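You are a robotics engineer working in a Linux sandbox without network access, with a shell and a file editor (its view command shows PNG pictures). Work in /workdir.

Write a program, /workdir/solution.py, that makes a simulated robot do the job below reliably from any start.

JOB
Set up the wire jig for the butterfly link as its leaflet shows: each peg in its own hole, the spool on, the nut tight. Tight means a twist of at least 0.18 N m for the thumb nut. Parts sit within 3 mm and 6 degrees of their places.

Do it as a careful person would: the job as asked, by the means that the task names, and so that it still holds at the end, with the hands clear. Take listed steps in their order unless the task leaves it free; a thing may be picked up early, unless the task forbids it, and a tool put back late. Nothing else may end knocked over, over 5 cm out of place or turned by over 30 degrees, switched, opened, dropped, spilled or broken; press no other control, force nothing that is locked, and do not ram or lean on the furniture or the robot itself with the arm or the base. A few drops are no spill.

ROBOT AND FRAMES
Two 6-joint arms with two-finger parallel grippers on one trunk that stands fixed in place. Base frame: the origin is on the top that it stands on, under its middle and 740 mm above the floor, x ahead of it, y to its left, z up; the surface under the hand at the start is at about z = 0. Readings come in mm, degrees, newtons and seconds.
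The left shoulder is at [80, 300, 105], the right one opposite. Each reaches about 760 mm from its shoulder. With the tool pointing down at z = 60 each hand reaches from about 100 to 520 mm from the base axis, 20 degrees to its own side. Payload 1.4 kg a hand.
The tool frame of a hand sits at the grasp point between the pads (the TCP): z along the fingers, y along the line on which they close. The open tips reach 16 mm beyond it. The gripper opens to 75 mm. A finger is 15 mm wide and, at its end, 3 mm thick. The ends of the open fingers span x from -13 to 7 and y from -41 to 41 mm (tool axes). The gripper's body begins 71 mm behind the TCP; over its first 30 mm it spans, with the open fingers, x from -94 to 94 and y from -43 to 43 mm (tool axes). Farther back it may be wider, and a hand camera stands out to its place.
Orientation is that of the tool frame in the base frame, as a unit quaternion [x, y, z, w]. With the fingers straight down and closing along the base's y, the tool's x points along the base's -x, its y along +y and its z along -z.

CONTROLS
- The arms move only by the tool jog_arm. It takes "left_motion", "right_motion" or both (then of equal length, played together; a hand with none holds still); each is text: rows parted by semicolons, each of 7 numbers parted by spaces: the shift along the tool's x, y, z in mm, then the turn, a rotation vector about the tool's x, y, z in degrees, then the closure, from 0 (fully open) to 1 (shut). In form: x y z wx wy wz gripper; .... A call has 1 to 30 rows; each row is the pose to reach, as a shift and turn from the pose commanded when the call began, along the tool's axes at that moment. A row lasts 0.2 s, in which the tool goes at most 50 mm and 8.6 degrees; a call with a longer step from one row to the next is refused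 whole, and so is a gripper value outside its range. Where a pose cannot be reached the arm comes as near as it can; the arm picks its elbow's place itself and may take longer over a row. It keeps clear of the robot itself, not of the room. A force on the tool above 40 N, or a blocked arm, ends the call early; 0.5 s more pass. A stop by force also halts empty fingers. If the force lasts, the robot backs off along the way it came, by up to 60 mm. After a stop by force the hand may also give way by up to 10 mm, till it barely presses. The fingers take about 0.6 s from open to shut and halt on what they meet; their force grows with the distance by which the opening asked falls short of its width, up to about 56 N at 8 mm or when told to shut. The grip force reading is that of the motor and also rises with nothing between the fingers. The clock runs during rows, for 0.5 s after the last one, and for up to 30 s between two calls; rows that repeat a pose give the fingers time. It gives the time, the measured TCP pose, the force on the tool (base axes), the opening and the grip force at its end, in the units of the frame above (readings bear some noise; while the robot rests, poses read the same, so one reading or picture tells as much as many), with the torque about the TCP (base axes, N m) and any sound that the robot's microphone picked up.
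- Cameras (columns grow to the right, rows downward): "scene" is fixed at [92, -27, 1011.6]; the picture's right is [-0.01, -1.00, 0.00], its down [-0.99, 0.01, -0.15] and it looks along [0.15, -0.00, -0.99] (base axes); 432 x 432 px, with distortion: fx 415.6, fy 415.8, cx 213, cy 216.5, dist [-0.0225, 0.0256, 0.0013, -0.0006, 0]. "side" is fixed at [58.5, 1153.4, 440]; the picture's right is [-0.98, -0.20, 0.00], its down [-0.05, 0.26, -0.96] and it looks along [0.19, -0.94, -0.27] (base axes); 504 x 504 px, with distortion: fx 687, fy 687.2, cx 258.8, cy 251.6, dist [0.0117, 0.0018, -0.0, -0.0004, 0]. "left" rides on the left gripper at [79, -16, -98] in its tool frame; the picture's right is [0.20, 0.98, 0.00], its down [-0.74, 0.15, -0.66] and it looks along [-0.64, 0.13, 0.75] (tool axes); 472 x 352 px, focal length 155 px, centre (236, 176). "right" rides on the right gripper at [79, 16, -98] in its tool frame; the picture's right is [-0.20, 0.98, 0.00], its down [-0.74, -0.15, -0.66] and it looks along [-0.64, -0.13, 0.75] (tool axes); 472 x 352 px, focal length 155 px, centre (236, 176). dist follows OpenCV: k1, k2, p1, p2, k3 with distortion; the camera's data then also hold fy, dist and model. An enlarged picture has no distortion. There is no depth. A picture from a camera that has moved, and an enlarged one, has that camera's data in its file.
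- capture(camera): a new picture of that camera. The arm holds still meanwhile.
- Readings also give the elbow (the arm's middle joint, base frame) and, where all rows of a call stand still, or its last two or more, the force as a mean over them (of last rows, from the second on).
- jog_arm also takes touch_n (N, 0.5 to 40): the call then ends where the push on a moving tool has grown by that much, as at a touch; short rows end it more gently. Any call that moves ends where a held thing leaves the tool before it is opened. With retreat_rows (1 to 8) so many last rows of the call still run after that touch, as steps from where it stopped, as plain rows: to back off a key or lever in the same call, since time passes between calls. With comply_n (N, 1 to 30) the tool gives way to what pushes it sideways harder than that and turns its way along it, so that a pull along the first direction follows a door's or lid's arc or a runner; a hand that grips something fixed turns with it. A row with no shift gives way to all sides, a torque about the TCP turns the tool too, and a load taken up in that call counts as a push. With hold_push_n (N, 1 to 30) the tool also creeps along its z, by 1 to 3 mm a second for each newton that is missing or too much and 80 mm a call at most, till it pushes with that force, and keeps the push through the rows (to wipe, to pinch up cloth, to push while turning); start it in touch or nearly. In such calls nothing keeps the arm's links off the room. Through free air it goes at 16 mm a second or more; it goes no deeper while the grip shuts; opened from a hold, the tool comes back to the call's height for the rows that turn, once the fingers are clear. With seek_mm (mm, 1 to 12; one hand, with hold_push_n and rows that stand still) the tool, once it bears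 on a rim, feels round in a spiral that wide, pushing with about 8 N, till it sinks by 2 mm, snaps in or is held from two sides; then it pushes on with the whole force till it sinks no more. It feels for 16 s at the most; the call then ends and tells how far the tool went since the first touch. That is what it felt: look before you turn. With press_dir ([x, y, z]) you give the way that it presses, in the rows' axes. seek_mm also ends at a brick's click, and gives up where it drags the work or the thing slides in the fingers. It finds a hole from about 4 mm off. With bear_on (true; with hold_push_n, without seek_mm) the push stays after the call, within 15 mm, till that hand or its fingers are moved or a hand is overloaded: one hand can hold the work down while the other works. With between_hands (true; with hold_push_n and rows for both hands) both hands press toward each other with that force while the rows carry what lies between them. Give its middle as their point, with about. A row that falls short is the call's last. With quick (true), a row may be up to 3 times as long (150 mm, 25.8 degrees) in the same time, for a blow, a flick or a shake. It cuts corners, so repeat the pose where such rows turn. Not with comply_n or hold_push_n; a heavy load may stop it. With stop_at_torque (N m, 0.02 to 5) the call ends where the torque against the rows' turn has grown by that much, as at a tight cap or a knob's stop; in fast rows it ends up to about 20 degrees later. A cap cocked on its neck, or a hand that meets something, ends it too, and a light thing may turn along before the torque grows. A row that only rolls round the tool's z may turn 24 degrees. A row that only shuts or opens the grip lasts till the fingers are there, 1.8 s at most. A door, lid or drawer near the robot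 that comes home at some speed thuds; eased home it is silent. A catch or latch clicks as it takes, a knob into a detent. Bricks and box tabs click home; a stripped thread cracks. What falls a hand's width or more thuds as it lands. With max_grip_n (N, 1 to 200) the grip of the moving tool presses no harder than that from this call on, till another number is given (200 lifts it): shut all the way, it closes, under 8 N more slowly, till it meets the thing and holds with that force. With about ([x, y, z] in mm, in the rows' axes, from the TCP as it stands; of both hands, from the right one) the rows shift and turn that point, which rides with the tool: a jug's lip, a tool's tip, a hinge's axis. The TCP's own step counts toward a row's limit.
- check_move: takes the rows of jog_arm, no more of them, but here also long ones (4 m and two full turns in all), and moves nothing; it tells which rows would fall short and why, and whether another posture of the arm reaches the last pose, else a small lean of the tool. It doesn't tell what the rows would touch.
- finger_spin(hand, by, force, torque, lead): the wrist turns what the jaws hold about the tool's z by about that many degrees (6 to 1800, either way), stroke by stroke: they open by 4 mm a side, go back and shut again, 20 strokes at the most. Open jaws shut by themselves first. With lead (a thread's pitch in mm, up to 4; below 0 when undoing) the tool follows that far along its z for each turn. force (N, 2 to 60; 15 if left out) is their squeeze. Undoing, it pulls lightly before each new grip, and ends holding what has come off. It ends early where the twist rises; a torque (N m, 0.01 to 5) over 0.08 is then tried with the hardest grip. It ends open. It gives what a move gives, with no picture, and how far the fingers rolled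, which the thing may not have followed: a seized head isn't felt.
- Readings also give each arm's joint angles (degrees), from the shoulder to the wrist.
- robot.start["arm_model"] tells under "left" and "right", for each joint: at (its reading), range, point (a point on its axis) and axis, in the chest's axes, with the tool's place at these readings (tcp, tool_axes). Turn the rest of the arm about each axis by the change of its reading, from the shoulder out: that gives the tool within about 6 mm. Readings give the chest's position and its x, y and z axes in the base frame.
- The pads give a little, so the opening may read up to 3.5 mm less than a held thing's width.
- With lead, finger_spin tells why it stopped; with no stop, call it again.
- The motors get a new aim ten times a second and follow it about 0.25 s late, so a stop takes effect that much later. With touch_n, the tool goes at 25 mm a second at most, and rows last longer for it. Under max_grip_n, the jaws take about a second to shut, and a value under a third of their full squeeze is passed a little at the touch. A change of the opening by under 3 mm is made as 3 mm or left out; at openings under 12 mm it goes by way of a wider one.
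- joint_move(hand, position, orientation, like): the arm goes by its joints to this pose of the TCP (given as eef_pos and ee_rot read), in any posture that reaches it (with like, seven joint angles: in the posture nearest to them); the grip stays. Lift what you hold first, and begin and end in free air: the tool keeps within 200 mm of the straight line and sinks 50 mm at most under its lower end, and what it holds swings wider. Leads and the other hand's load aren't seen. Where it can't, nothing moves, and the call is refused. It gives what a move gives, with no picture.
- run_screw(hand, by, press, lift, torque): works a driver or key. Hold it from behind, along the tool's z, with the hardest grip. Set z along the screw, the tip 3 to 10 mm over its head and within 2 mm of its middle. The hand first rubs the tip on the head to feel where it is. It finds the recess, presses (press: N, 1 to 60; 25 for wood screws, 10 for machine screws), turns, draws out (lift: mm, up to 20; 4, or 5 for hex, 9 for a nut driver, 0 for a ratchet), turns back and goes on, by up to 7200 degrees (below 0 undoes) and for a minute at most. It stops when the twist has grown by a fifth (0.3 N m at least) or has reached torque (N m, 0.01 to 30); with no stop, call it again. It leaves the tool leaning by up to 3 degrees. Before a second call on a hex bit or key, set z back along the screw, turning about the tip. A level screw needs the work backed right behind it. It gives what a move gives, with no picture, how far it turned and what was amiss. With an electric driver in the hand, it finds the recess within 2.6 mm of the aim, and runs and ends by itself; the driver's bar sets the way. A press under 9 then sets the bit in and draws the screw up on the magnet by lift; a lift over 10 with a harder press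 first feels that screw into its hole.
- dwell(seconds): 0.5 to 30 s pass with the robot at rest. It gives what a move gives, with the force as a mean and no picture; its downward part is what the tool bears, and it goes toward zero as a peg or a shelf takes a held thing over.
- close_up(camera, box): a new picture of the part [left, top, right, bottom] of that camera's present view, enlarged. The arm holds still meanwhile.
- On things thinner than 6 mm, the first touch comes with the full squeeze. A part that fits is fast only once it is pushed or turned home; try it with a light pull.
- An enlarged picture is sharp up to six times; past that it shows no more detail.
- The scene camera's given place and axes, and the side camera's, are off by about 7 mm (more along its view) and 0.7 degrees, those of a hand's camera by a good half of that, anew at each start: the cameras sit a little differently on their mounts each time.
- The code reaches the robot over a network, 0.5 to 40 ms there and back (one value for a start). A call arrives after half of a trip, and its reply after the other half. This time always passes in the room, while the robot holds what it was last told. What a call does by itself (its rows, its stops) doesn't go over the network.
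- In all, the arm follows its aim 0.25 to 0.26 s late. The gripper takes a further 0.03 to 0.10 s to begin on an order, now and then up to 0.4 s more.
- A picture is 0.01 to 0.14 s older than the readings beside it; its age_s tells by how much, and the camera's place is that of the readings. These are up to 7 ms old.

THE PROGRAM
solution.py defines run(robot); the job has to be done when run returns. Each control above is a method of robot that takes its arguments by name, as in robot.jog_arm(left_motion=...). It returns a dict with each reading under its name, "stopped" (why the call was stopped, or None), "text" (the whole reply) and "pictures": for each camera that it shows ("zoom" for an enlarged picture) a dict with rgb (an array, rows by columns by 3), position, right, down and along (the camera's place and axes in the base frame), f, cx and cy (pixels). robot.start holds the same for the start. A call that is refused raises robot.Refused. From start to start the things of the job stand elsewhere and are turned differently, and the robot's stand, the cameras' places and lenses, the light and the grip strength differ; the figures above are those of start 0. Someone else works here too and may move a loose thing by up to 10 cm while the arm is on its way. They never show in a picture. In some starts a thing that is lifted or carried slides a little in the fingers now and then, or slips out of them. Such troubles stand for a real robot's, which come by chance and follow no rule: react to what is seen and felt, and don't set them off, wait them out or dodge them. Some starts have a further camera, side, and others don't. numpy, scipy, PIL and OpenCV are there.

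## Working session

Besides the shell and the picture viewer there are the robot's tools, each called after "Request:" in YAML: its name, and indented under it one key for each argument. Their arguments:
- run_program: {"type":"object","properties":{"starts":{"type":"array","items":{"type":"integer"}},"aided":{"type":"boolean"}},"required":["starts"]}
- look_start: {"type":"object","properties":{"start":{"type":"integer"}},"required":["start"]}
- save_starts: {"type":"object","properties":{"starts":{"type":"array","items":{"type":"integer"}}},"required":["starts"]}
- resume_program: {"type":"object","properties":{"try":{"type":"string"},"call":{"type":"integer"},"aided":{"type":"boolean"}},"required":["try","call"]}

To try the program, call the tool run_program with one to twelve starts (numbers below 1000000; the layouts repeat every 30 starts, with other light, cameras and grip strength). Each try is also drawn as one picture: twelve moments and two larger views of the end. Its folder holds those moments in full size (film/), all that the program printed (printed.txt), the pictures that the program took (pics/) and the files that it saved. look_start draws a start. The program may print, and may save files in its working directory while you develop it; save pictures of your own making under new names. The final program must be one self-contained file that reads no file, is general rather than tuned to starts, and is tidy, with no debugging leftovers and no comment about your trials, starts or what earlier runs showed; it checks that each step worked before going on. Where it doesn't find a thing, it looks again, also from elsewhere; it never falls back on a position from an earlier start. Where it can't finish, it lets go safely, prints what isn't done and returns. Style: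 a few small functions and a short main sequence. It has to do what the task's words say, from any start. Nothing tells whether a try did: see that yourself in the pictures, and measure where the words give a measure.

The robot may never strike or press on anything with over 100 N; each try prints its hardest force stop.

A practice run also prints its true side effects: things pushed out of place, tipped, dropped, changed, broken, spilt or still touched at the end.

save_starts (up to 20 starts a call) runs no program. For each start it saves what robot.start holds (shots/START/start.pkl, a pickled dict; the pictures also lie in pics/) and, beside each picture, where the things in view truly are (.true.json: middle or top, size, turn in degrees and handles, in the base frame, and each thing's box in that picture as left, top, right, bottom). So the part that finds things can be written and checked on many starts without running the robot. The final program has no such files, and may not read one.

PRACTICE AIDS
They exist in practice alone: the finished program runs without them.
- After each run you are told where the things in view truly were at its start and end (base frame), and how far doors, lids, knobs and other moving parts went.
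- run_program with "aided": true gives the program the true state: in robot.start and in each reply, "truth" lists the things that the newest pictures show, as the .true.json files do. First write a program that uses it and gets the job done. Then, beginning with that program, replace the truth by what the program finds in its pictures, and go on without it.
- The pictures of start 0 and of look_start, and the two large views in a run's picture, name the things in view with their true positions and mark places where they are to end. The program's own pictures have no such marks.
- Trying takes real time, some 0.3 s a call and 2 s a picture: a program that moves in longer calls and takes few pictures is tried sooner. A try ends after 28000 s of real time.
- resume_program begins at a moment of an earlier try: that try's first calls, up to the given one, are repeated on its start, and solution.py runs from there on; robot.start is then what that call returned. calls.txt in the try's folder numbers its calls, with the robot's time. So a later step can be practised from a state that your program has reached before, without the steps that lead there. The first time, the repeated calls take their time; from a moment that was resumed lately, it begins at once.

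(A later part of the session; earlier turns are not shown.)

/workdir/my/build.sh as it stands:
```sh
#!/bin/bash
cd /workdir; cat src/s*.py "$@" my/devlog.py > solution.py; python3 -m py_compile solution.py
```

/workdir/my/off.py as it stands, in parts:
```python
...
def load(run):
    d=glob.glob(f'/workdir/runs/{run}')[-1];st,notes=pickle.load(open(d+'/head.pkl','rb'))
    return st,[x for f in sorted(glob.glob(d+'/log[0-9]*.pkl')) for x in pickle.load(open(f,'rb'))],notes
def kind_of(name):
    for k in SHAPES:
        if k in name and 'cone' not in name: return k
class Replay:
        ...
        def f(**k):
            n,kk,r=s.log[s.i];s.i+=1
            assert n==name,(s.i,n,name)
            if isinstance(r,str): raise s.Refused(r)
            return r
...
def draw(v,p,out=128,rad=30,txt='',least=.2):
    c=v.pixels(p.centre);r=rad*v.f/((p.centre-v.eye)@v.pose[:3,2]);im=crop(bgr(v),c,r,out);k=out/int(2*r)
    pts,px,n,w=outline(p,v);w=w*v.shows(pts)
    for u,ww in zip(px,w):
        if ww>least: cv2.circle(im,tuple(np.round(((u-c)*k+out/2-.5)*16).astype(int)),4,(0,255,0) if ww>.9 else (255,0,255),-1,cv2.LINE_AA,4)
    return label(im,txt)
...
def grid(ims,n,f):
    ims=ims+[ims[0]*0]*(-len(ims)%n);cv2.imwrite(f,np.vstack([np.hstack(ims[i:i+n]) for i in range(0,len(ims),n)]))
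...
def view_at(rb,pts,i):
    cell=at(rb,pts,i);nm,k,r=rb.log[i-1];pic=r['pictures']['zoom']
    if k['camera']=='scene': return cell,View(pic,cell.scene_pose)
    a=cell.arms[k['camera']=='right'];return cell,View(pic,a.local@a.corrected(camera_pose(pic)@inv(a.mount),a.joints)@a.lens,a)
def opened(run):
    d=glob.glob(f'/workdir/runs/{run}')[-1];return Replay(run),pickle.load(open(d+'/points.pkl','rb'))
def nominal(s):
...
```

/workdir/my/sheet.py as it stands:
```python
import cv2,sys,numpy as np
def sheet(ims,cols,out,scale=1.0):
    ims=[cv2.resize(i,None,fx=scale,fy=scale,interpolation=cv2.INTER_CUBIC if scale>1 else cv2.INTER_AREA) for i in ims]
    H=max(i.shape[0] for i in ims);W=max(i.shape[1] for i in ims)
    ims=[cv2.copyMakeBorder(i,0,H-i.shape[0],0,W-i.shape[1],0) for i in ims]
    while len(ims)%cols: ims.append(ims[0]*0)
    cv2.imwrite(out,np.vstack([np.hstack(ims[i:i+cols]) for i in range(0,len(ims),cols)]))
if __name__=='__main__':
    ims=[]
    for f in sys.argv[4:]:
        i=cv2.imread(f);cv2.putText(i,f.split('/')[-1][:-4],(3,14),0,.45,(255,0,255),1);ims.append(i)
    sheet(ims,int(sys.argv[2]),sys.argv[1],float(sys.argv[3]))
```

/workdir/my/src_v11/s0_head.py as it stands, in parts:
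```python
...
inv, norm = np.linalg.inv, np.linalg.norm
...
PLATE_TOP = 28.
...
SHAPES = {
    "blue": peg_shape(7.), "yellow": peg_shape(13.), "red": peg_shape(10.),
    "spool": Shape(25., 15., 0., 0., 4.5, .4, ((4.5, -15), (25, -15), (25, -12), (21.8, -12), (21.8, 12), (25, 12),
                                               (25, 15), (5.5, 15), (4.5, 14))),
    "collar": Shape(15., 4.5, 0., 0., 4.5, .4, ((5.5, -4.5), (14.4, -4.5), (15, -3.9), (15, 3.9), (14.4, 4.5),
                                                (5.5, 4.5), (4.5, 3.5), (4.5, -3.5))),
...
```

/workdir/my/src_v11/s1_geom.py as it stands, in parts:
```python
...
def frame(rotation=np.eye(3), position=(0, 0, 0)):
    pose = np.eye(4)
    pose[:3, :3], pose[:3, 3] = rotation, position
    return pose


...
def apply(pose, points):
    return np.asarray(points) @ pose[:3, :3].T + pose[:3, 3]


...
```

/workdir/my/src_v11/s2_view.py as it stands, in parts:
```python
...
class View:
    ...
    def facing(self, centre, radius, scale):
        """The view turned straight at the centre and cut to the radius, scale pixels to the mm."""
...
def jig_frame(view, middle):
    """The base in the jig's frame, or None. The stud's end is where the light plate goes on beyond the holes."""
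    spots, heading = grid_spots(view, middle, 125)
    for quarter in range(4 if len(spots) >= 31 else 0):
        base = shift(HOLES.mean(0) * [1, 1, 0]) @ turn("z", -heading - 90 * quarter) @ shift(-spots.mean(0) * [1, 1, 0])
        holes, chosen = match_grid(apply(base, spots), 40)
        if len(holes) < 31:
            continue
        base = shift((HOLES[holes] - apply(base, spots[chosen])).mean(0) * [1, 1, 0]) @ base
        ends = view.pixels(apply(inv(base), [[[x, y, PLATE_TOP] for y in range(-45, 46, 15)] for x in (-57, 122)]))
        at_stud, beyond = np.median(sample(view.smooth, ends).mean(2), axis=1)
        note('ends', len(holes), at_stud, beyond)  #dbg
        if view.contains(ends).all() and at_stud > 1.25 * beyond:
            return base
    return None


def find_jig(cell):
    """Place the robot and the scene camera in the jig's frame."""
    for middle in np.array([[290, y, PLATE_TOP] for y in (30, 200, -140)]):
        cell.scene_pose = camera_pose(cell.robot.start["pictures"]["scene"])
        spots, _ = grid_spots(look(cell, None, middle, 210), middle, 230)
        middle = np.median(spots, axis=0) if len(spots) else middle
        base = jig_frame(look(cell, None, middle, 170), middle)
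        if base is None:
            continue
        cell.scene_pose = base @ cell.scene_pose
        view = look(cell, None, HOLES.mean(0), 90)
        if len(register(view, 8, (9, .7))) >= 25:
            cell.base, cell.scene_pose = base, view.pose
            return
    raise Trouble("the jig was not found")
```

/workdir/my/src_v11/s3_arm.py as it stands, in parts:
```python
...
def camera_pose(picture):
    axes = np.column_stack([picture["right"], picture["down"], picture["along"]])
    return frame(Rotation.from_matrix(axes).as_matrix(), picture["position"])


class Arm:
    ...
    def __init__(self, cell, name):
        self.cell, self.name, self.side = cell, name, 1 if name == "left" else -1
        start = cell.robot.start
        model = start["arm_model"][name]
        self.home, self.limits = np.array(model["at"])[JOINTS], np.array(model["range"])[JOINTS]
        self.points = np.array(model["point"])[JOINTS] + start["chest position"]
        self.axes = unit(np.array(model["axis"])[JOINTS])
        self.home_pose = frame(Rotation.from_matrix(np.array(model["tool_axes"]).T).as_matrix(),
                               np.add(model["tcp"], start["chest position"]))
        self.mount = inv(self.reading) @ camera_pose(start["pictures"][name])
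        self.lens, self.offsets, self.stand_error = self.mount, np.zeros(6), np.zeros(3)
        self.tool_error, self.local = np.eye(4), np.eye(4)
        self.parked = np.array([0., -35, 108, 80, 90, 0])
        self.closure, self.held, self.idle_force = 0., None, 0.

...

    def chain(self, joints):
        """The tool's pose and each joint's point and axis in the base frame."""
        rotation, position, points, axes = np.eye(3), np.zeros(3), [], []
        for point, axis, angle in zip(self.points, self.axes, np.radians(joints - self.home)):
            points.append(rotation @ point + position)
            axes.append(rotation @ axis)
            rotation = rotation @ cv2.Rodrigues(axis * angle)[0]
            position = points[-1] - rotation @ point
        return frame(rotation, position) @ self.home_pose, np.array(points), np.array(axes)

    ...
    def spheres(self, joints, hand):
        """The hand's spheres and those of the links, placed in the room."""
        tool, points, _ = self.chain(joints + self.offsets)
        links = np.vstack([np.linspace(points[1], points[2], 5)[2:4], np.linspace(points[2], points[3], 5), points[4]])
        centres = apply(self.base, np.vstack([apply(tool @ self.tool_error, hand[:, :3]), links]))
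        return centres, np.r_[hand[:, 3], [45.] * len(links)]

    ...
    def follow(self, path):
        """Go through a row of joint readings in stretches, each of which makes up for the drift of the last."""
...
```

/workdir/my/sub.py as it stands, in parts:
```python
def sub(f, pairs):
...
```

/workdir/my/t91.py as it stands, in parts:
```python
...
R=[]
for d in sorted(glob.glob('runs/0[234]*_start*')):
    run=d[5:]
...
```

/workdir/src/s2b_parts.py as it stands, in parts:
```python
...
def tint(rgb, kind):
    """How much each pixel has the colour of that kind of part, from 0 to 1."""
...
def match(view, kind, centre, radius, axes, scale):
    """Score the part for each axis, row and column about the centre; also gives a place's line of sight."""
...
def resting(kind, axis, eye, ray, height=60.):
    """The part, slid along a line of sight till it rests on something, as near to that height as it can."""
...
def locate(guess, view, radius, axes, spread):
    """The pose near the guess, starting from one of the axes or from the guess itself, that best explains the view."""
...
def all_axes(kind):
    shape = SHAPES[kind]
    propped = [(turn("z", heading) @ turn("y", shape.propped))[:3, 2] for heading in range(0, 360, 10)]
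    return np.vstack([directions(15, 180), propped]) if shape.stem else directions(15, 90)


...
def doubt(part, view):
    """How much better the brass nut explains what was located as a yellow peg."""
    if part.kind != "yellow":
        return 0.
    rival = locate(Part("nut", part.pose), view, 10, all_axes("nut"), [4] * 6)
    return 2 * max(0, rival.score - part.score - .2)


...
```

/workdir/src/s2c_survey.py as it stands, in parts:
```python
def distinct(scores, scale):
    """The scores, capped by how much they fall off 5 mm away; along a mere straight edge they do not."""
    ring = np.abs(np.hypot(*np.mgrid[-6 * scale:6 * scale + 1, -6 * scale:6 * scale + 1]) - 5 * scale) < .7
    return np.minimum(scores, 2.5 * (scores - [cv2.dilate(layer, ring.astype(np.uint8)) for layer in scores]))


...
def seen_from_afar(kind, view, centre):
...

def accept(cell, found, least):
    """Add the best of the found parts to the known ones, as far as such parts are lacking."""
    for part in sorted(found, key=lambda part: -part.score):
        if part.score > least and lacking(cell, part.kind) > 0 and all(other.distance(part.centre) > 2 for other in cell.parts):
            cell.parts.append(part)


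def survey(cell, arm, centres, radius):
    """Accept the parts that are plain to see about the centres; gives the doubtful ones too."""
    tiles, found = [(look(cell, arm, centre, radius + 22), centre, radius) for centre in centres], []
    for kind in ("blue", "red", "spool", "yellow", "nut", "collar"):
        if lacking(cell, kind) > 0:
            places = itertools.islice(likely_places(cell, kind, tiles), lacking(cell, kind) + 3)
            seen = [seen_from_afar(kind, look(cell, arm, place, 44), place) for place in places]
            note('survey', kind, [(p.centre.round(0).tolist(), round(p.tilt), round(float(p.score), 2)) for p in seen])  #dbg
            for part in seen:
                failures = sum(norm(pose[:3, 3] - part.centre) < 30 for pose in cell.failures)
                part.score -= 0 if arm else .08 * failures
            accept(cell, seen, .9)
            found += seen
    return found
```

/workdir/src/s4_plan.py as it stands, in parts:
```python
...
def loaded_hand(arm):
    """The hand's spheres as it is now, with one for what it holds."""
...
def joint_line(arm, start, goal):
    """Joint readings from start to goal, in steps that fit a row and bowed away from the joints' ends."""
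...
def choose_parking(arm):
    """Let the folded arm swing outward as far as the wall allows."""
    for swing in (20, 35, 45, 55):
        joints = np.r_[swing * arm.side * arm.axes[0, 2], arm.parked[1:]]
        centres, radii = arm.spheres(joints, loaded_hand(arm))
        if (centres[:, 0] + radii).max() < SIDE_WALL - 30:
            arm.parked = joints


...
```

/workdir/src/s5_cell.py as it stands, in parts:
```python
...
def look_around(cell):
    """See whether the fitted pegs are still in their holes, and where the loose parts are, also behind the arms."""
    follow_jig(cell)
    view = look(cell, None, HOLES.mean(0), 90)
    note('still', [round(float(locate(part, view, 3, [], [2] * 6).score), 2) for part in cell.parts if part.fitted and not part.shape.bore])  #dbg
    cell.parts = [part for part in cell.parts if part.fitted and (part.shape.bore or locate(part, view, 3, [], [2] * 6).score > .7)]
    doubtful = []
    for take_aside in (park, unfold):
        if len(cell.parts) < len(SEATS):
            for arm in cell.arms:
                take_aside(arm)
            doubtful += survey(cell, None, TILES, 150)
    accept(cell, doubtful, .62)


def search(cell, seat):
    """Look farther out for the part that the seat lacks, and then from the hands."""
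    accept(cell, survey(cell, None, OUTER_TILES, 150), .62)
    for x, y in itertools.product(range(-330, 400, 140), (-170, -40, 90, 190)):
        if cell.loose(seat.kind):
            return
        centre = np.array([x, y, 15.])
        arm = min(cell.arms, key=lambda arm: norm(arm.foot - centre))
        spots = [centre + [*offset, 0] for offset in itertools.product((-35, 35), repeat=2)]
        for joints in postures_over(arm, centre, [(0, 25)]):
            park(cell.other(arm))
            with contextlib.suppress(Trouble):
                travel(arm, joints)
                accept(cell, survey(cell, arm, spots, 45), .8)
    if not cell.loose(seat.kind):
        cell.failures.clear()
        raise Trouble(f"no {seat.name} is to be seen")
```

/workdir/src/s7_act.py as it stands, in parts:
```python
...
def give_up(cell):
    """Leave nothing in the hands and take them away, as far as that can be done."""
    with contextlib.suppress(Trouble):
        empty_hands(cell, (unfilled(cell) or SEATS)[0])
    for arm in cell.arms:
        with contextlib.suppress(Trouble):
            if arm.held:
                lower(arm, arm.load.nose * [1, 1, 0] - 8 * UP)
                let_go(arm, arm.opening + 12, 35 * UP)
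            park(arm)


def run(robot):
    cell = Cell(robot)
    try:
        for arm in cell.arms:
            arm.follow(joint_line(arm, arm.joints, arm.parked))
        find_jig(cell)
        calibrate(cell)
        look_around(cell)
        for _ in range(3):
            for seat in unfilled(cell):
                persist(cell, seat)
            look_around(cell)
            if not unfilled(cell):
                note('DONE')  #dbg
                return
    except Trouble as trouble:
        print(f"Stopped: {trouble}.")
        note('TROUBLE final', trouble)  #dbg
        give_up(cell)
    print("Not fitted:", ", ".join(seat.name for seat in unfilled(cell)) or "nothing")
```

```bash
cd /workdir && cat > /tmp/e.py <<'E'
exec(open('/workdir/my/sub.py').read())
sub('s2_view.py',[("for x in (-57, 122)]))","for x in (-57, 23, 122)]))"),
("at_stud, beyond = np.median","at_stud, between, beyond = np.median"),
("at_stud > 1.25 * beyond:","at_stud > max(.65 * between, 1.25 * beyond):"),
('''    """Place the robot and the scene camera in the jig's frame."""
    for middle in np.array([[290, y, PLATE_TOP] for y in (30, 200, -140)]):
        cell.scene_pose = camera_pose(cell.robot.start["pictures"]["scene"])
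''','''    """Place the robot and the scene camera in the jig's frame. The arms fold, and swing aside if they hide the jig."""
    for swing, y in itertools.product((0, 20, 30), (30, 200, -140)):
        for arm in cell.arms:
            arm.follow(joint_line(arm, arm.joints, arm.folded(swing)))
        cell.scene_pose, middle = camera_pose(cell.robot.start["pictures"]["scene"]), np.array([290, y, PLATE_TOP])
''')])
sub('s3_arm.py',[("        self.parked = np.array([0., -35, 108, 80, 90, 0])\n","        self.parked = self.folded(0)\n"),
('''    def chain(self, joints):''','''    def folded(self, swing):
        """The posture that is folded over the stand and swung outward by so many degrees."""
        return np.array([swing * self.side * self.axes[0, 2], -35, 108, 80, 90, 0])

    def chain(self, joints):''')])
sub('s4_plan.py',[('''        joints = np.r_[swing * arm.side * arm.axes[0, 2], arm.parked[1:]]
        centres, radii = arm.spheres(joints, loaded_hand(arm))
''','''        centres, radii = arm.spheres(arm.folded(swing), loaded_hand(arm))
'''),("            arm.parked = joints\n","            arm.parked = arm.folded(swing)\n")])
sub('s7_act.py',[('''        for arm in cell.arms:
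            arm.follow(joint_line(arm, arm.joints, arm.parked))
        find_jig''','''        find_jig''')])
E
python3 /tmp/e.py; cat > my/t85.py <<'E'
exec(open('/workdir/my/off.py').read())
rb,pts=opened('043_start2001');ims=[]
for j,n in rb.notes:
    if n.startswith('survey red [(') and j>400:
        c=eval(n.split(None,2)[2])
        for k,(ce,t,sc) in enumerate(c):
            i=j-len(c)+1+k;cell,v=view_at(rb,pts,i)
            if v.arm is None: continue
            ce=np.array(ce);axes=all_axes('red');scores,ray=match(v,'red',ce,10,axes,2);p=seen_from_afar('red',v,ce)
            seen=locate(p,v,12,axes,[3,3,3,4,4,4]);print(i,ce,sc,round(scores.max(),2),round(p.score,2),seen.centre,round(seen.tilt),round(seen.score,2))
            if len(ims)<6: ims+=[draw(v,seen,200,40),np.dstack([tint(v.facing(p.centre,40,2.5).rgb,'red')*255]*3).astype(np.uint8)[:200,:200]]
grid(ims,6,'my/a.png')
E
python3 my/t85.py
```

```text
598 [321. 116.  10.] 0.79 0.8 0.8 [320.75 117.89   7.83] 89 1.32
604 [320. 118.  10.] 0.72 0.68 0.68 [318.95 119.64   6.68] 89 1.08
766 [321. 117.  10.] 0.72 0.79 0.75 [319.98 118.94   7.95] 89 1.32
772 [319. 119.  10.] 0.56 0.55 0.55 [318.41 120.67   6.37] 89 0.91
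935 [321. 116.  10.] 0.71 0.78 0.78 [320.32 118.37   7.88] 89 1.47
941 [320. 119.  10.] 0.67 0.64 0.64 [318.64 120.68   6.93] 89 1.01
1094 [318. 118.  13.] 0.04 0.19 0.03 [315.85 119.17   9.09] 91 0.48
1105 [320. 116.  10.] 0.7 0.77 0.78 [319.61 118.35   7.76] 89 1.29
1111 [319. 119.  10.] 0.73 0.71 0.71 [318.51 120.86   6.5 ] 89 1.04
1273 [321. 116.  10.] 0.78 0.77 0.77 [319.87 118.14   7.7 ] 89 1.48
1279 [320. 119.  10.] 0.76 0.72 0.72 [319.04 120.49   6.54] 88 1.01
1441 [321. 117.  10.] 0.81 0.79 0.79 [320.17 118.85   7.69] 89 1.49
```

View /workdir/my/a.png

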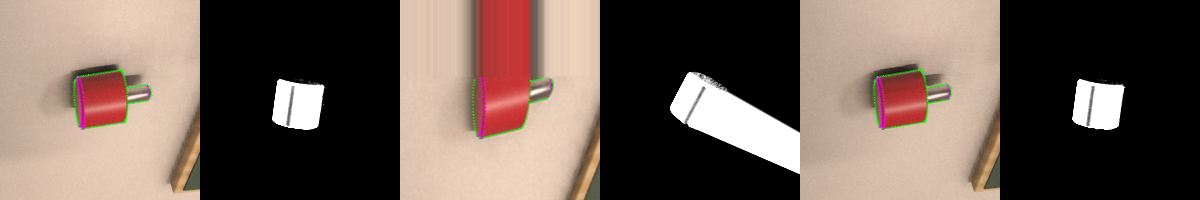

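```bash
cd /workdir && cat > my/t92.py <<'E'
exec(open('/workdir/my/off.py').read())
N=dict(blue=4,red=2,yellow=2,spool=1,nut=1,collar=1);out=[]
runs=[d[5:] for d in sorted(glob.glob('runs/0[234]*_start*')) if int(d[5:8])>=27 and os.path.exists(d+'/points.pkl')]
for run in runs[int(sys.argv[1])::2]:
    rb,pts=opened(run);done=set()
    if rb.start['time']>1: continue
    for j,n in rb.notes:
        if not n.startswith('survey'): continue
        kind=n.split()[1];c=eval(n.split(None,2)[2]);first=kind not in done;done.add(kind)
        for k,(ce,t,sc) in enumerate(c):
            i=j-len(c)+1+k
            if not first and rb.log[i-1][1]['camera']=='scene': continue
            cell,view=view_at(rb,pts,i);centre=np.array(ce)
            axes = all_axes(kind)
            scores, ray = match(view, kind, centre, 10, axes, 2)
            scores[0] += .1
            middle = np.s_[:, 9:-9, 9:-9]
            a, row, col = np.unravel_index(scores[middle].argmax(), scores[middle].shape)
            seen = locate(resting(kind, axes[a], view.eye, ray(row + 9, col + 9)), view, 6, axes, [3, 3, 3, 4, 4, 4])
            d=doubt(seen,view);old=distinct(scores[a:a+1],2)[middle][0,row,col]
            s2,_=match(view,kind,seen.centre,7,[seen.axis],2);new=distinct(s2,2)[0,12:-12,12:-12].max()
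            out.append((run,i,kind,centre,view.arm is not None,sorted([x[2] for x in c],reverse=True).index(sc)<N[kind],old-d,new-d,seen.score-d,seen.tilt,apply(inv(cell.base),centre)))
pickle.dump(out,open(f'my/sc{sys.argv[1]}.pkl','wb'))
E
export OMP_NUM_THREADS=1 OPENBLAS_NUM_THREADS=1; time (python3 my/t92.py 0 & python3 my/t92.py 1; wait)
```

```text
real	8m37.947s
user	16m27.351s
sys	0m4.017s
```

Request:
save_starts:
  starts: [3020,3021,3022,3023,3024,3025,3026,3027,3028,3029]

```text
shots/3020: start.pkl, pics/000_scene.true.json, pics/000_right.true.json, pics/000_left.true.json, pics/000_side.true.json
shots/3021: start.pkl, pics/000_scene.true.json, pics/000_right.true.json, pics/000_left.true.json, pics/000_side.true.json
shots/3022: start.pkl, pics/000_scene.true.json, pics/000_right.true.json, pics/000_left.true.json, pics/000_side.true.json
shots/3023: start.pkl, pics/000_scene.true.json, pics/000_right.true.json, pics/000_left.true.json, pics/000_side.true.json
shots/3024: start.pkl, pics/000_scene.true.json, pics/000_right.true.json, pics/000_left.true.json, pics/000_side.true.json
shots/3025: start.pkl, pics/000_scene.true.json, pics/000_right.true.json, pics/000_left.true.json, pics/000_side.true.json
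shots/3026: start.pkl, pics/000_scene.true.json, pics/000_right.true.json, pics/000_left.true.json, pics/000_side.true.json
shots/3027: start.pkl, pics/000_scene.true.json, pics/000_right.true.json, pics/000_left.true.json, pics/000_side.true.json
shots/3028: start.pkl, pics/000_scene.true.json, pics/000_right.true.json, pics/000_left.true.json, pics/000_side.true.json
shots/3029: start.pkl, pics/000_scene.true.json, pics/000_right.true.json, pics/000_left.true.json, pics/000_side.true.json
```

```bash
cd /workdir && cat > my/t93.py <<'E'
exec(open('/workdir/my/off.py').read())
D=pickle.load(open('my/sc0.pkl','rb'))+pickle.load(open('my/sc1.pkl','rb'))
TR={l:list({(kind_of(t['name']),tuple(t['centre'])) for f in glob.glob(f'shots/{3000+l}/pics/*.true.json') for t in json.load(open(f))['things'] if kind_of(t['name'])}) for l in range(30)}
def lab(d):
    near=[k for k,c in TR[int(d[0][9:])%30] if norm((d[10]-c)[:2])<(28 if k=='spool' else 20)]
    return 'T' if d[2] in near else 'other' if near else 'F'
if __name__=='__main__':
 for kind in SHAPES:
  for hand in (0,1):
    for L in ('T','F','other'):
        S=[d for d in D if d[2]==kind and d[4]==hand and lab(d)==L]
        if not S: continue
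        A=np.array([d[6:9] for d in S]);f=(lambda x:np.sort(x)[:4]) if L=='T' else (lambda x:np.sort(x)[-3:])
        print(kind,'hand' if hand else 'scene',L,len(S),*[f(A[:,k]) for k in range(3)])
E
python3 my/t93.py
```

```text
blue scene T 153 [0.87 0.9  0.92 0.94] [0.89 0.91 0.93 0.95] [0.93 1.09 1.12 1.18]
blue scene F 2 [0.12 0.37] [0.12 0.24] [0.4  0.43]
blue scene other 64 [0.58 0.62 0.62] [0.57 0.62 0.62] [0.66 0.75 0.85]
blue hand T 3 [0.9  1.16 1.22] [0.87 1.1  1.13] [1.28 1.55 1.9 ]
blue hand F 3 [0.13 0.18 0.99] [-0.01  0.06  1.13] [-0.    0.08  1.3 ]
yellow scene T 75 [0.89 1.05 1.21 1.25] [0.98 1.06 1.11 1.17] [1.2  1.54 1.61 1.62]
yellow scene other 68 [0.63 0.65 0.77] [0.65 0.67 0.7 ] [0.83 0.83 0.96]
yellow hand T 1 [0.94] [1.09] [1.37]
red scene T 77 [0.92 0.93 0.93 0.98] [0.82 0.82 0.94 0.99] [1.08 1.08 1.18 1.2 ]
red scene other 101 [0.63 0.66 0.66] [0.64 0.66 0.66] [0.71 0.72 0.76]
red hand T 12 [0.03 0.55 0.64 0.68] [0.17 0.61 0.71 0.73] [0.31 0.74 0.76 0.81]
spool scene T 45 [0.64 0.83 1.43 1.48] [0.66 0.83 1.34 1.39] [0.54 0.86 1.75 1.85]
spool scene F 62 [0.46 0.48 0.62] [0.48 0.49 0.59] [0.68 1.16 1.18]
spool scene other 1 [0.09] [0.08] [-0.06]
collar scene T 38 [0.91 0.92 0.93 1.03] [0.93 1.06 1.09 1.15] [1.17 1.24 1.37 1.42]
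collar scene F 106 [0.48 0.5  0.54] [0.49 0.5  0.54] [1.05 1.07 1.09]
collar hand T 6 [1.26 1.27 1.31 1.38] [1.18 1.26 1.27 1.38] [1.35 1.44 1.51 1.6 ]
collar hand F 21 [0.4  0.42 0.55] [0.37 0.43 0.56] [0.55 0.59 0.9 ]
nut scene T 39 [0.72 0.93 1.01 1.05] [0.86 0.93 0.98 1.03] [0.88 1.01 1.16 1.26]
nut scene F 49 [0.44 0.45 0.54] [0.46 0.52 1.31] [0.66 0.7  1.49]
nut scene other 39 [0.8  0.95 1.08] [0.8  0.84 1.13] [0.79 0.85 1.41]
```

```bash
cd /workdir && cat > /tmp/e.py <<'E'
exec(open('/workdir/my/sub.py').read())
sub('s2c_survey.py',[("def accept(cell, found, least):","def accept(cell, found, least=.62):"),
("                part.score -= 0 if arm else .08 * failures\n","                part.score -= .08 * (min(failures, 2) if arm else failures)\n"),
('''gives the doubtful ones too."""''','''gives the doubtful ones too. Failed tries raise doubt."""''')])
sub('s5_cell.py',[("accept(cell, doubtful, .62)","accept(cell, doubtful)"),("OUTER_TILES, 150), .62)","OUTER_TILES, 150))"),("spots, 45), .8)","spots, 45))")])
E
python3 /tmp/e.py
```

```text
(no output)
```

Request:
save_starts:
  starts: [3030,3031,3032,3033,3034,3035,3036,3037,3038,3039,3040,3041,3042,3043,3044,3045,3046,3047,3048,3049]

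```text
shots/3030: start.pkl, pics/000_scene.true.json, pics/000_right.true.json, pics/000_left.true.json, pics/000_side.true.json
shots/3031: start.pkl, pics/000_scene.true.json, pics/000_right.true.json, pics/000_left.true.json, pics/000_side.true.json
shots/3032: start.pkl, pics/000_scene.true.json, pics/000_right.true.json, pics/000_left.true.json, pics/000_side.true.json
shots/3033: start.pkl, pics/000_scene.true.json, pics/000_right.true.json, pics/000_left.true.json, pics/000_side.true.json
shots/3034: start.pkl, pics/000_scene.true.json, pics/000_right.true.json, pics/000_left.true.json, pics/000_side.true.json
shots/3035: start.pkl, pics/000_scene.true.json, pics/000_right.true.json, pics/000_left.true.json, pics/000_side.true.json
shots/3036: start.pkl, pics/000_scene.true.json, pics/000_right.true.json, pics/000_left.true.json, pics/000_side.true.json
shots/3037: start.pkl, pics/000_scene.true.json, pics/000_right.true.json, pics/000_left.true.json, pics/000_side.true.json
shots/3038: start.pkl, pics/000_scene.true.json, pics/000_right.true.json, pics/000_left.true.json, pics/000_side.true.json
shots/3039: start.pkl, pics/000_scene.true.json, pics/000_right.true.json, pics/000_left.true.json, pics/000_side.true.json
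shots/3040: start.pkl, pics/000_scene.true.json, pics/000_right.true.json, pics/000_left.true.json, pics/000_side.true.json
shots/3041: start.pkl, pics/000_scene.true.json, pics/000_right.true.json, pics/000_left.true.json, pics/000_side.true.json
shots/3042: start.pkl, pics/000_scene.true.json, pics/000_right.true.json, pics/000_left.true.json, pics/000_side.true.json
shots/3043: start.pkl, pics/000_scene.true.json, pics/000_right.true.json, pics/000_left.true.json, pics/000_side.true.json
shots/3044: start.pkl, pics/000_scene.true.json, pics/000_right.true.json, pics/000_left.true.json, pics/000_side.true.json
shots/3045: start.pkl, pics/000_scene.true.json, pics/000_right.true.json, pics/000_left.true.json, pics/000_side.true.json
shots/3046: start.pkl, pics/000_scene.true.json, pics/000_right.true.json, pics/000_left.true.json, pics/000_side.true.json
shots/3047: start.pkl, pics/000_scene.true.json, pics/000_right.true.json, pics/000_left.true.json, pics/000_side.true.json
shots/3048: start.pkl, pics/000_scene.true.json, pics/000_right.true.json, pics/000_left.true.json, pics/000_side.true.json
shots/3049: start.pkl, pics/000_scene.true.json, pics/000_right.true.json, pics/000_left.true.json, pics/000_side.true.json
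```

Request:
save_starts:
  starts: [3050,3051,3052,3053,3054,3055,3056,3057,3058,3059,3060,3061,3062,3063,3064,3065,3066,3067,3068,3069]

```text
shots/3050: start.pkl, pics/000_scene.true.json, pics/000_right.true.json, pics/000_left.true.json, pics/000_side.true.json
shots/3051: start.pkl, pics/000_scene.true.json, pics/000_right.true.json, pics/000_left.true.json, pics/000_side.true.json
shots/3052: start.pkl, pics/000_scene.true.json, pics/000_right.true.json, pics/000_left.true.json, pics/000_side.true.json
shots/3053: start.pkl, pics/000_scene.true.json, pics/000_right.true.json, pics/000_left.true.json, pics/000_side.true.json
shots/3054: start.pkl, pics/000_scene.true.json, pics/000_right.true.json, pics/000_left.true.json, pics/000_side.true.json
shots/3055: start.pkl, pics/000_scene.true.json, pics/000_right.true.json, pics/000_left.true.json, pics/000_side.true.json
shots/3056: start.pkl, pics/000_scene.true.json, pics/000_right.true.json, pics/000_left.true.json, pics/000_side.true.json
shots/3057: start.pkl, pics/000_scene.true.json, pics/000_right.true.json, pics/000_left.true.json, pics/000_side.true.json
shots/3058: start.pkl, pics/000_scene.true.json, pics/000_right.true.json, pics/000_left.true.json, pics/000_side.true.json
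shots/3059: start.pkl, pics/000_scene.true.json, pics/000_right.true.json, pics/000_left.true.json, pics/000_side.true.json
shots/3060: start.pkl, pics/000_scene.true.json, pics/000_right.true.json, pics/000_left.true.json, pics/000_side.true.json
shots/3061: start.pkl, pics/000_scene.true.json, pics/000_right.true.json, pics/000_left.true.json, pics/000_side.true.json
shots/3062: start.pkl, pics/000_scene.true.json, pics/000_right.true.json, pics/000_left.true.json, pics/000_side.true.json
shots/3063: start.pkl, pics/000_scene.true.json, pics/000_right.true.json, pics/000_left.true.json, pics/000_side.true.json
shots/3064: start.pkl, pics/000_scene.true.json, pics/000_right.true.json, pics/000_left.true.json, pics/000_side.true.json
shots/3065: start.pkl, pics/000_scene.true.json, pics/000_right.true.json, pics/000_left.true.json, pics/000_side.true.json
shots/3066: start.pkl, pics/000_scene.true.json, pics/000_right.true.json, pics/000_left.true.json, pics/000_side.true.json
shots/3067: start.pkl, pics/000_scene.true.json, pics/000_right.true.json, pics/000_left.true.json, pics/000_side.true.json
shots/3068: start.pkl, pics/000_scene.true.json, pics/000_right.true.json, pics/000_left.true.json, pics/000_side.true.json
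shots/3069: start.pkl, pics/000_scene.true.json, pics/000_right.true.json, pics/000_left.true.json, pics/000_side.true.json
```

Request:
save_starts:
  starts: [3070,3071,3072,3073,3074,3075,3076,3077,3078,3079,3080,3081,3082,3083,3084,3085,3086,3087,3088,3089]

```text
shots/3070: start.pkl, pics/000_scene.true.json, pics/000_right.true.json, pics/000_left.true.json, pics/000_side.true.json
shots/3071: start.pkl, pics/000_scene.true.json, pics/000_right.true.json, pics/000_left.true.json, pics/000_side.true.json
shots/3072: start.pkl, pics/000_scene.true.json, pics/000_right.true.json, pics/000_left.true.json, pics/000_side.true.json
shots/3073: start.pkl, pics/000_scene.true.json, pics/000_right.true.json, pics/000_left.true.json, pics/000_side.true.json
shots/3074: start.pkl, pics/000_scene.true.json, pics/000_right.true.json, pics/000_left.true.json, pics/000_side.true.json
shots/3075: start.pkl, pics/000_scene.true.json, pics/000_right.true.json, pics/000_left.true.json, pics/000_side.true.json
shots/3076: start.pkl, pics/000_scene.true.json, pics/000_right.true.json, pics/000_left.true.json, pics/000_side.true.json
shots/3077: start.pkl, pics/000_scene.true.json, pics/000_right.true.json, pics/000_left.true.json, pics/000_side.true.json
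shots/3078: start.pkl, pics/000_scene.true.json, pics/000_right.true.json, pics/000_left.true.json, pics/000_side.true.json
shots/3079: start.pkl, pics/000_scene.true.json, pics/000_right.true.json, pics/000_left.true.json, pics/000_side.true.json
shots/3080: start.pkl, pics/000_scene.true.json, pics/000_right.true.json, pics/000_left.true.json, pics/000_side.true.json
shots/3081: start.pkl, pics/000_scene.true.json, pics/000_right.true.json, pics/000_left.true.json, pics/000_side.true.json
shots/3082: start.pkl, pics/000_scene.true.json, pics/000_right.true.json, pics/000_left.true.json, pics/000_side.true.json
shots/3083: start.pkl, pics/000_scene.true.json, pics/000_right.true.json, pics/000_left.true.json, pics/000_side.true.json
shots/3084: start.pkl, pics/000_scene.true.json, pics/000_right.true.json, pics/000_left.true.json, pics/000_side.true.json
shots/3085: start.pkl, pics/000_scene.true.json, pics/000_right.true.json, pics/000_left.true.json, pics/000_side.true.json
shots/3086: start.pkl, pics/000_scene.true.json, pics/000_right.true.json, pics/000_left.true.json, pics/000_side.true.json
shots/3087: start.pkl, pics/000_scene.true.json, pics/000_right.true.json, pics/000_left.true.json, pics/000_side.true.json
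shots/3088: start.pkl, pics/000_scene.true.json, pics/000_right.true.json, pics/000_left.true.json, pics/000_side.true.json
shots/3089: start.pkl, pics/000_scene.true.json, pics/000_right.true.json, pics/000_left.true.json, pics/000_side.true.json
```

```bash
cd /workdir && cat > my/t94.py <<'E'
import glob,pickle,json,numpy as np,cv2
np.set_printoptions(precision=2,suppress=True,linewidth=200)
S=sorted(int(f.split('/')[1]) for f in glob.glob('shots/3???'));F=[]
for s in S:
    st=pickle.load(open(f'shots/{s}/start.pkl','rb'));P=st['pictures'];f={}
    p=np.array(P['scene']['position']);f['obl']=np.degrees(np.arctan2(np.hypot(p[0]-290,p[1]-30),p[2]));f['res']=P['scene']['f']/np.linalg.norm(p-[290,30,0]);f['y']=p[1]
    for c in ('scene','left','right'):
        im=P[c]['rgb'].astype(np.float32);g=im.mean(2);m=(g>np.percentile(g,55))&(im.max(2)<250)
        if m.sum()<100: m=g>np.percentile(g,40)
        md=np.median(im[m],axis=0);k=c[0]
        f[k+'rg']=md[0]/md[1];f[k+'bg']=md[2]/md[1];f[k+'v']=np.percentile(g,75);f[k+'n']=np.median(np.abs(cv2.Laplacian(g,-1))[im.max(2)<250])/np.percentile(g,75)*100
        f[k+'sh']=np.percentile(np.abs(cv2.Laplacian(g,-1)),99.5)/np.percentile(np.abs(cv2.Laplacian(cv2.GaussianBlur(g,(0,0),2),-1)),99.5)
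    F.append(f)
for k in F[0]:
    v=np.array([f[k] for f in F]);o=np.argsort(v);print(k,round(float(np.median(v)),2),*[f'{S[i]}:{v[i]:.2f}' for i in [*o[:3],*o[-3:]]])
E
python3 my/t94.py
```

```text
obl 17.22 3056:4.32 3018:4.68 3035:9.86 3017:22.68 3089:23.33 3004:23.51
res 0.4 3063:0.34 3034:0.35 3084:0.35 3027:0.47 3067:0.47 3089:0.48
y 10.75 3086:-321.60 3027:-233.20 3039:-218.60 3065:222.70 3087:268.20 3025:415.60
srg 1.06 3079:0.97 3055:0.97 3000:0.98 3023:1.14 3061:1.19 3035:1.19
sbg 0.93 3035:0.81 3061:0.85 3034:0.86 3081:0.97 3025:0.98 3000:0.99
sv 194.17 3046:151.00 3070:162.00 3045:162.67 3061:226.67 3027:228.00 3016:231.33
sn 1.87 3010:1.13 3023:1.15 3038:1.17 3032:3.30 3031:3.37 3045:3.69
ssh 12.76 3064:8.27 3080:8.35 3008:8.41 3088:18.58 3006:18.71 3059:18.96
lrg 1.04 3037:0.86 3064:0.94 3025:0.96 3045:1.11 3005:1.11 3033:1.14
lbg 0.93 3034:0.84 3033:0.87 3053:0.87 3014:0.98 3025:0.99 3037:1.03
lv 194.5 3004:121.00 3064:131.00 3026:144.67 3071:233.33 3054:239.33 3027:251.00
ln 1.65 3050:0.83 3003:0.83 3024:0.85 3052:3.11 3065:3.18 3005:3.26
lsh 10.53 3015:4.88 3086:4.93 3032:5.01 3044:24.71 3043:24.75 3006:25.10
rrg 1.08 3079:0.99 3054:1.01 3080:1.02 3004:1.15 3017:1.15 3073:1.23
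rbg 0.9 3017:0.83 3039:0.83 3030:0.83 3018:0.96 3086:0.97 3079:0.97
rv 173.33 3045:143.67 3031:145.00 3044:146.67 3066:199.33 3043:206.33 3018:215.67
rn 1.82 3035:0.92 3079:1.00 3086:1.01 3019:3.62 3002:3.75 3085:4.08
rsh 9.73 3040:4.25 3020:4.57 3050:4.62 3046:21.61 3019:22.05 3042:23.29
```

```bash
cd /workdir && rm -rf my/src_v12 && cp -r src my/src_v12 && my/build.sh
```

```text
(no output)
```

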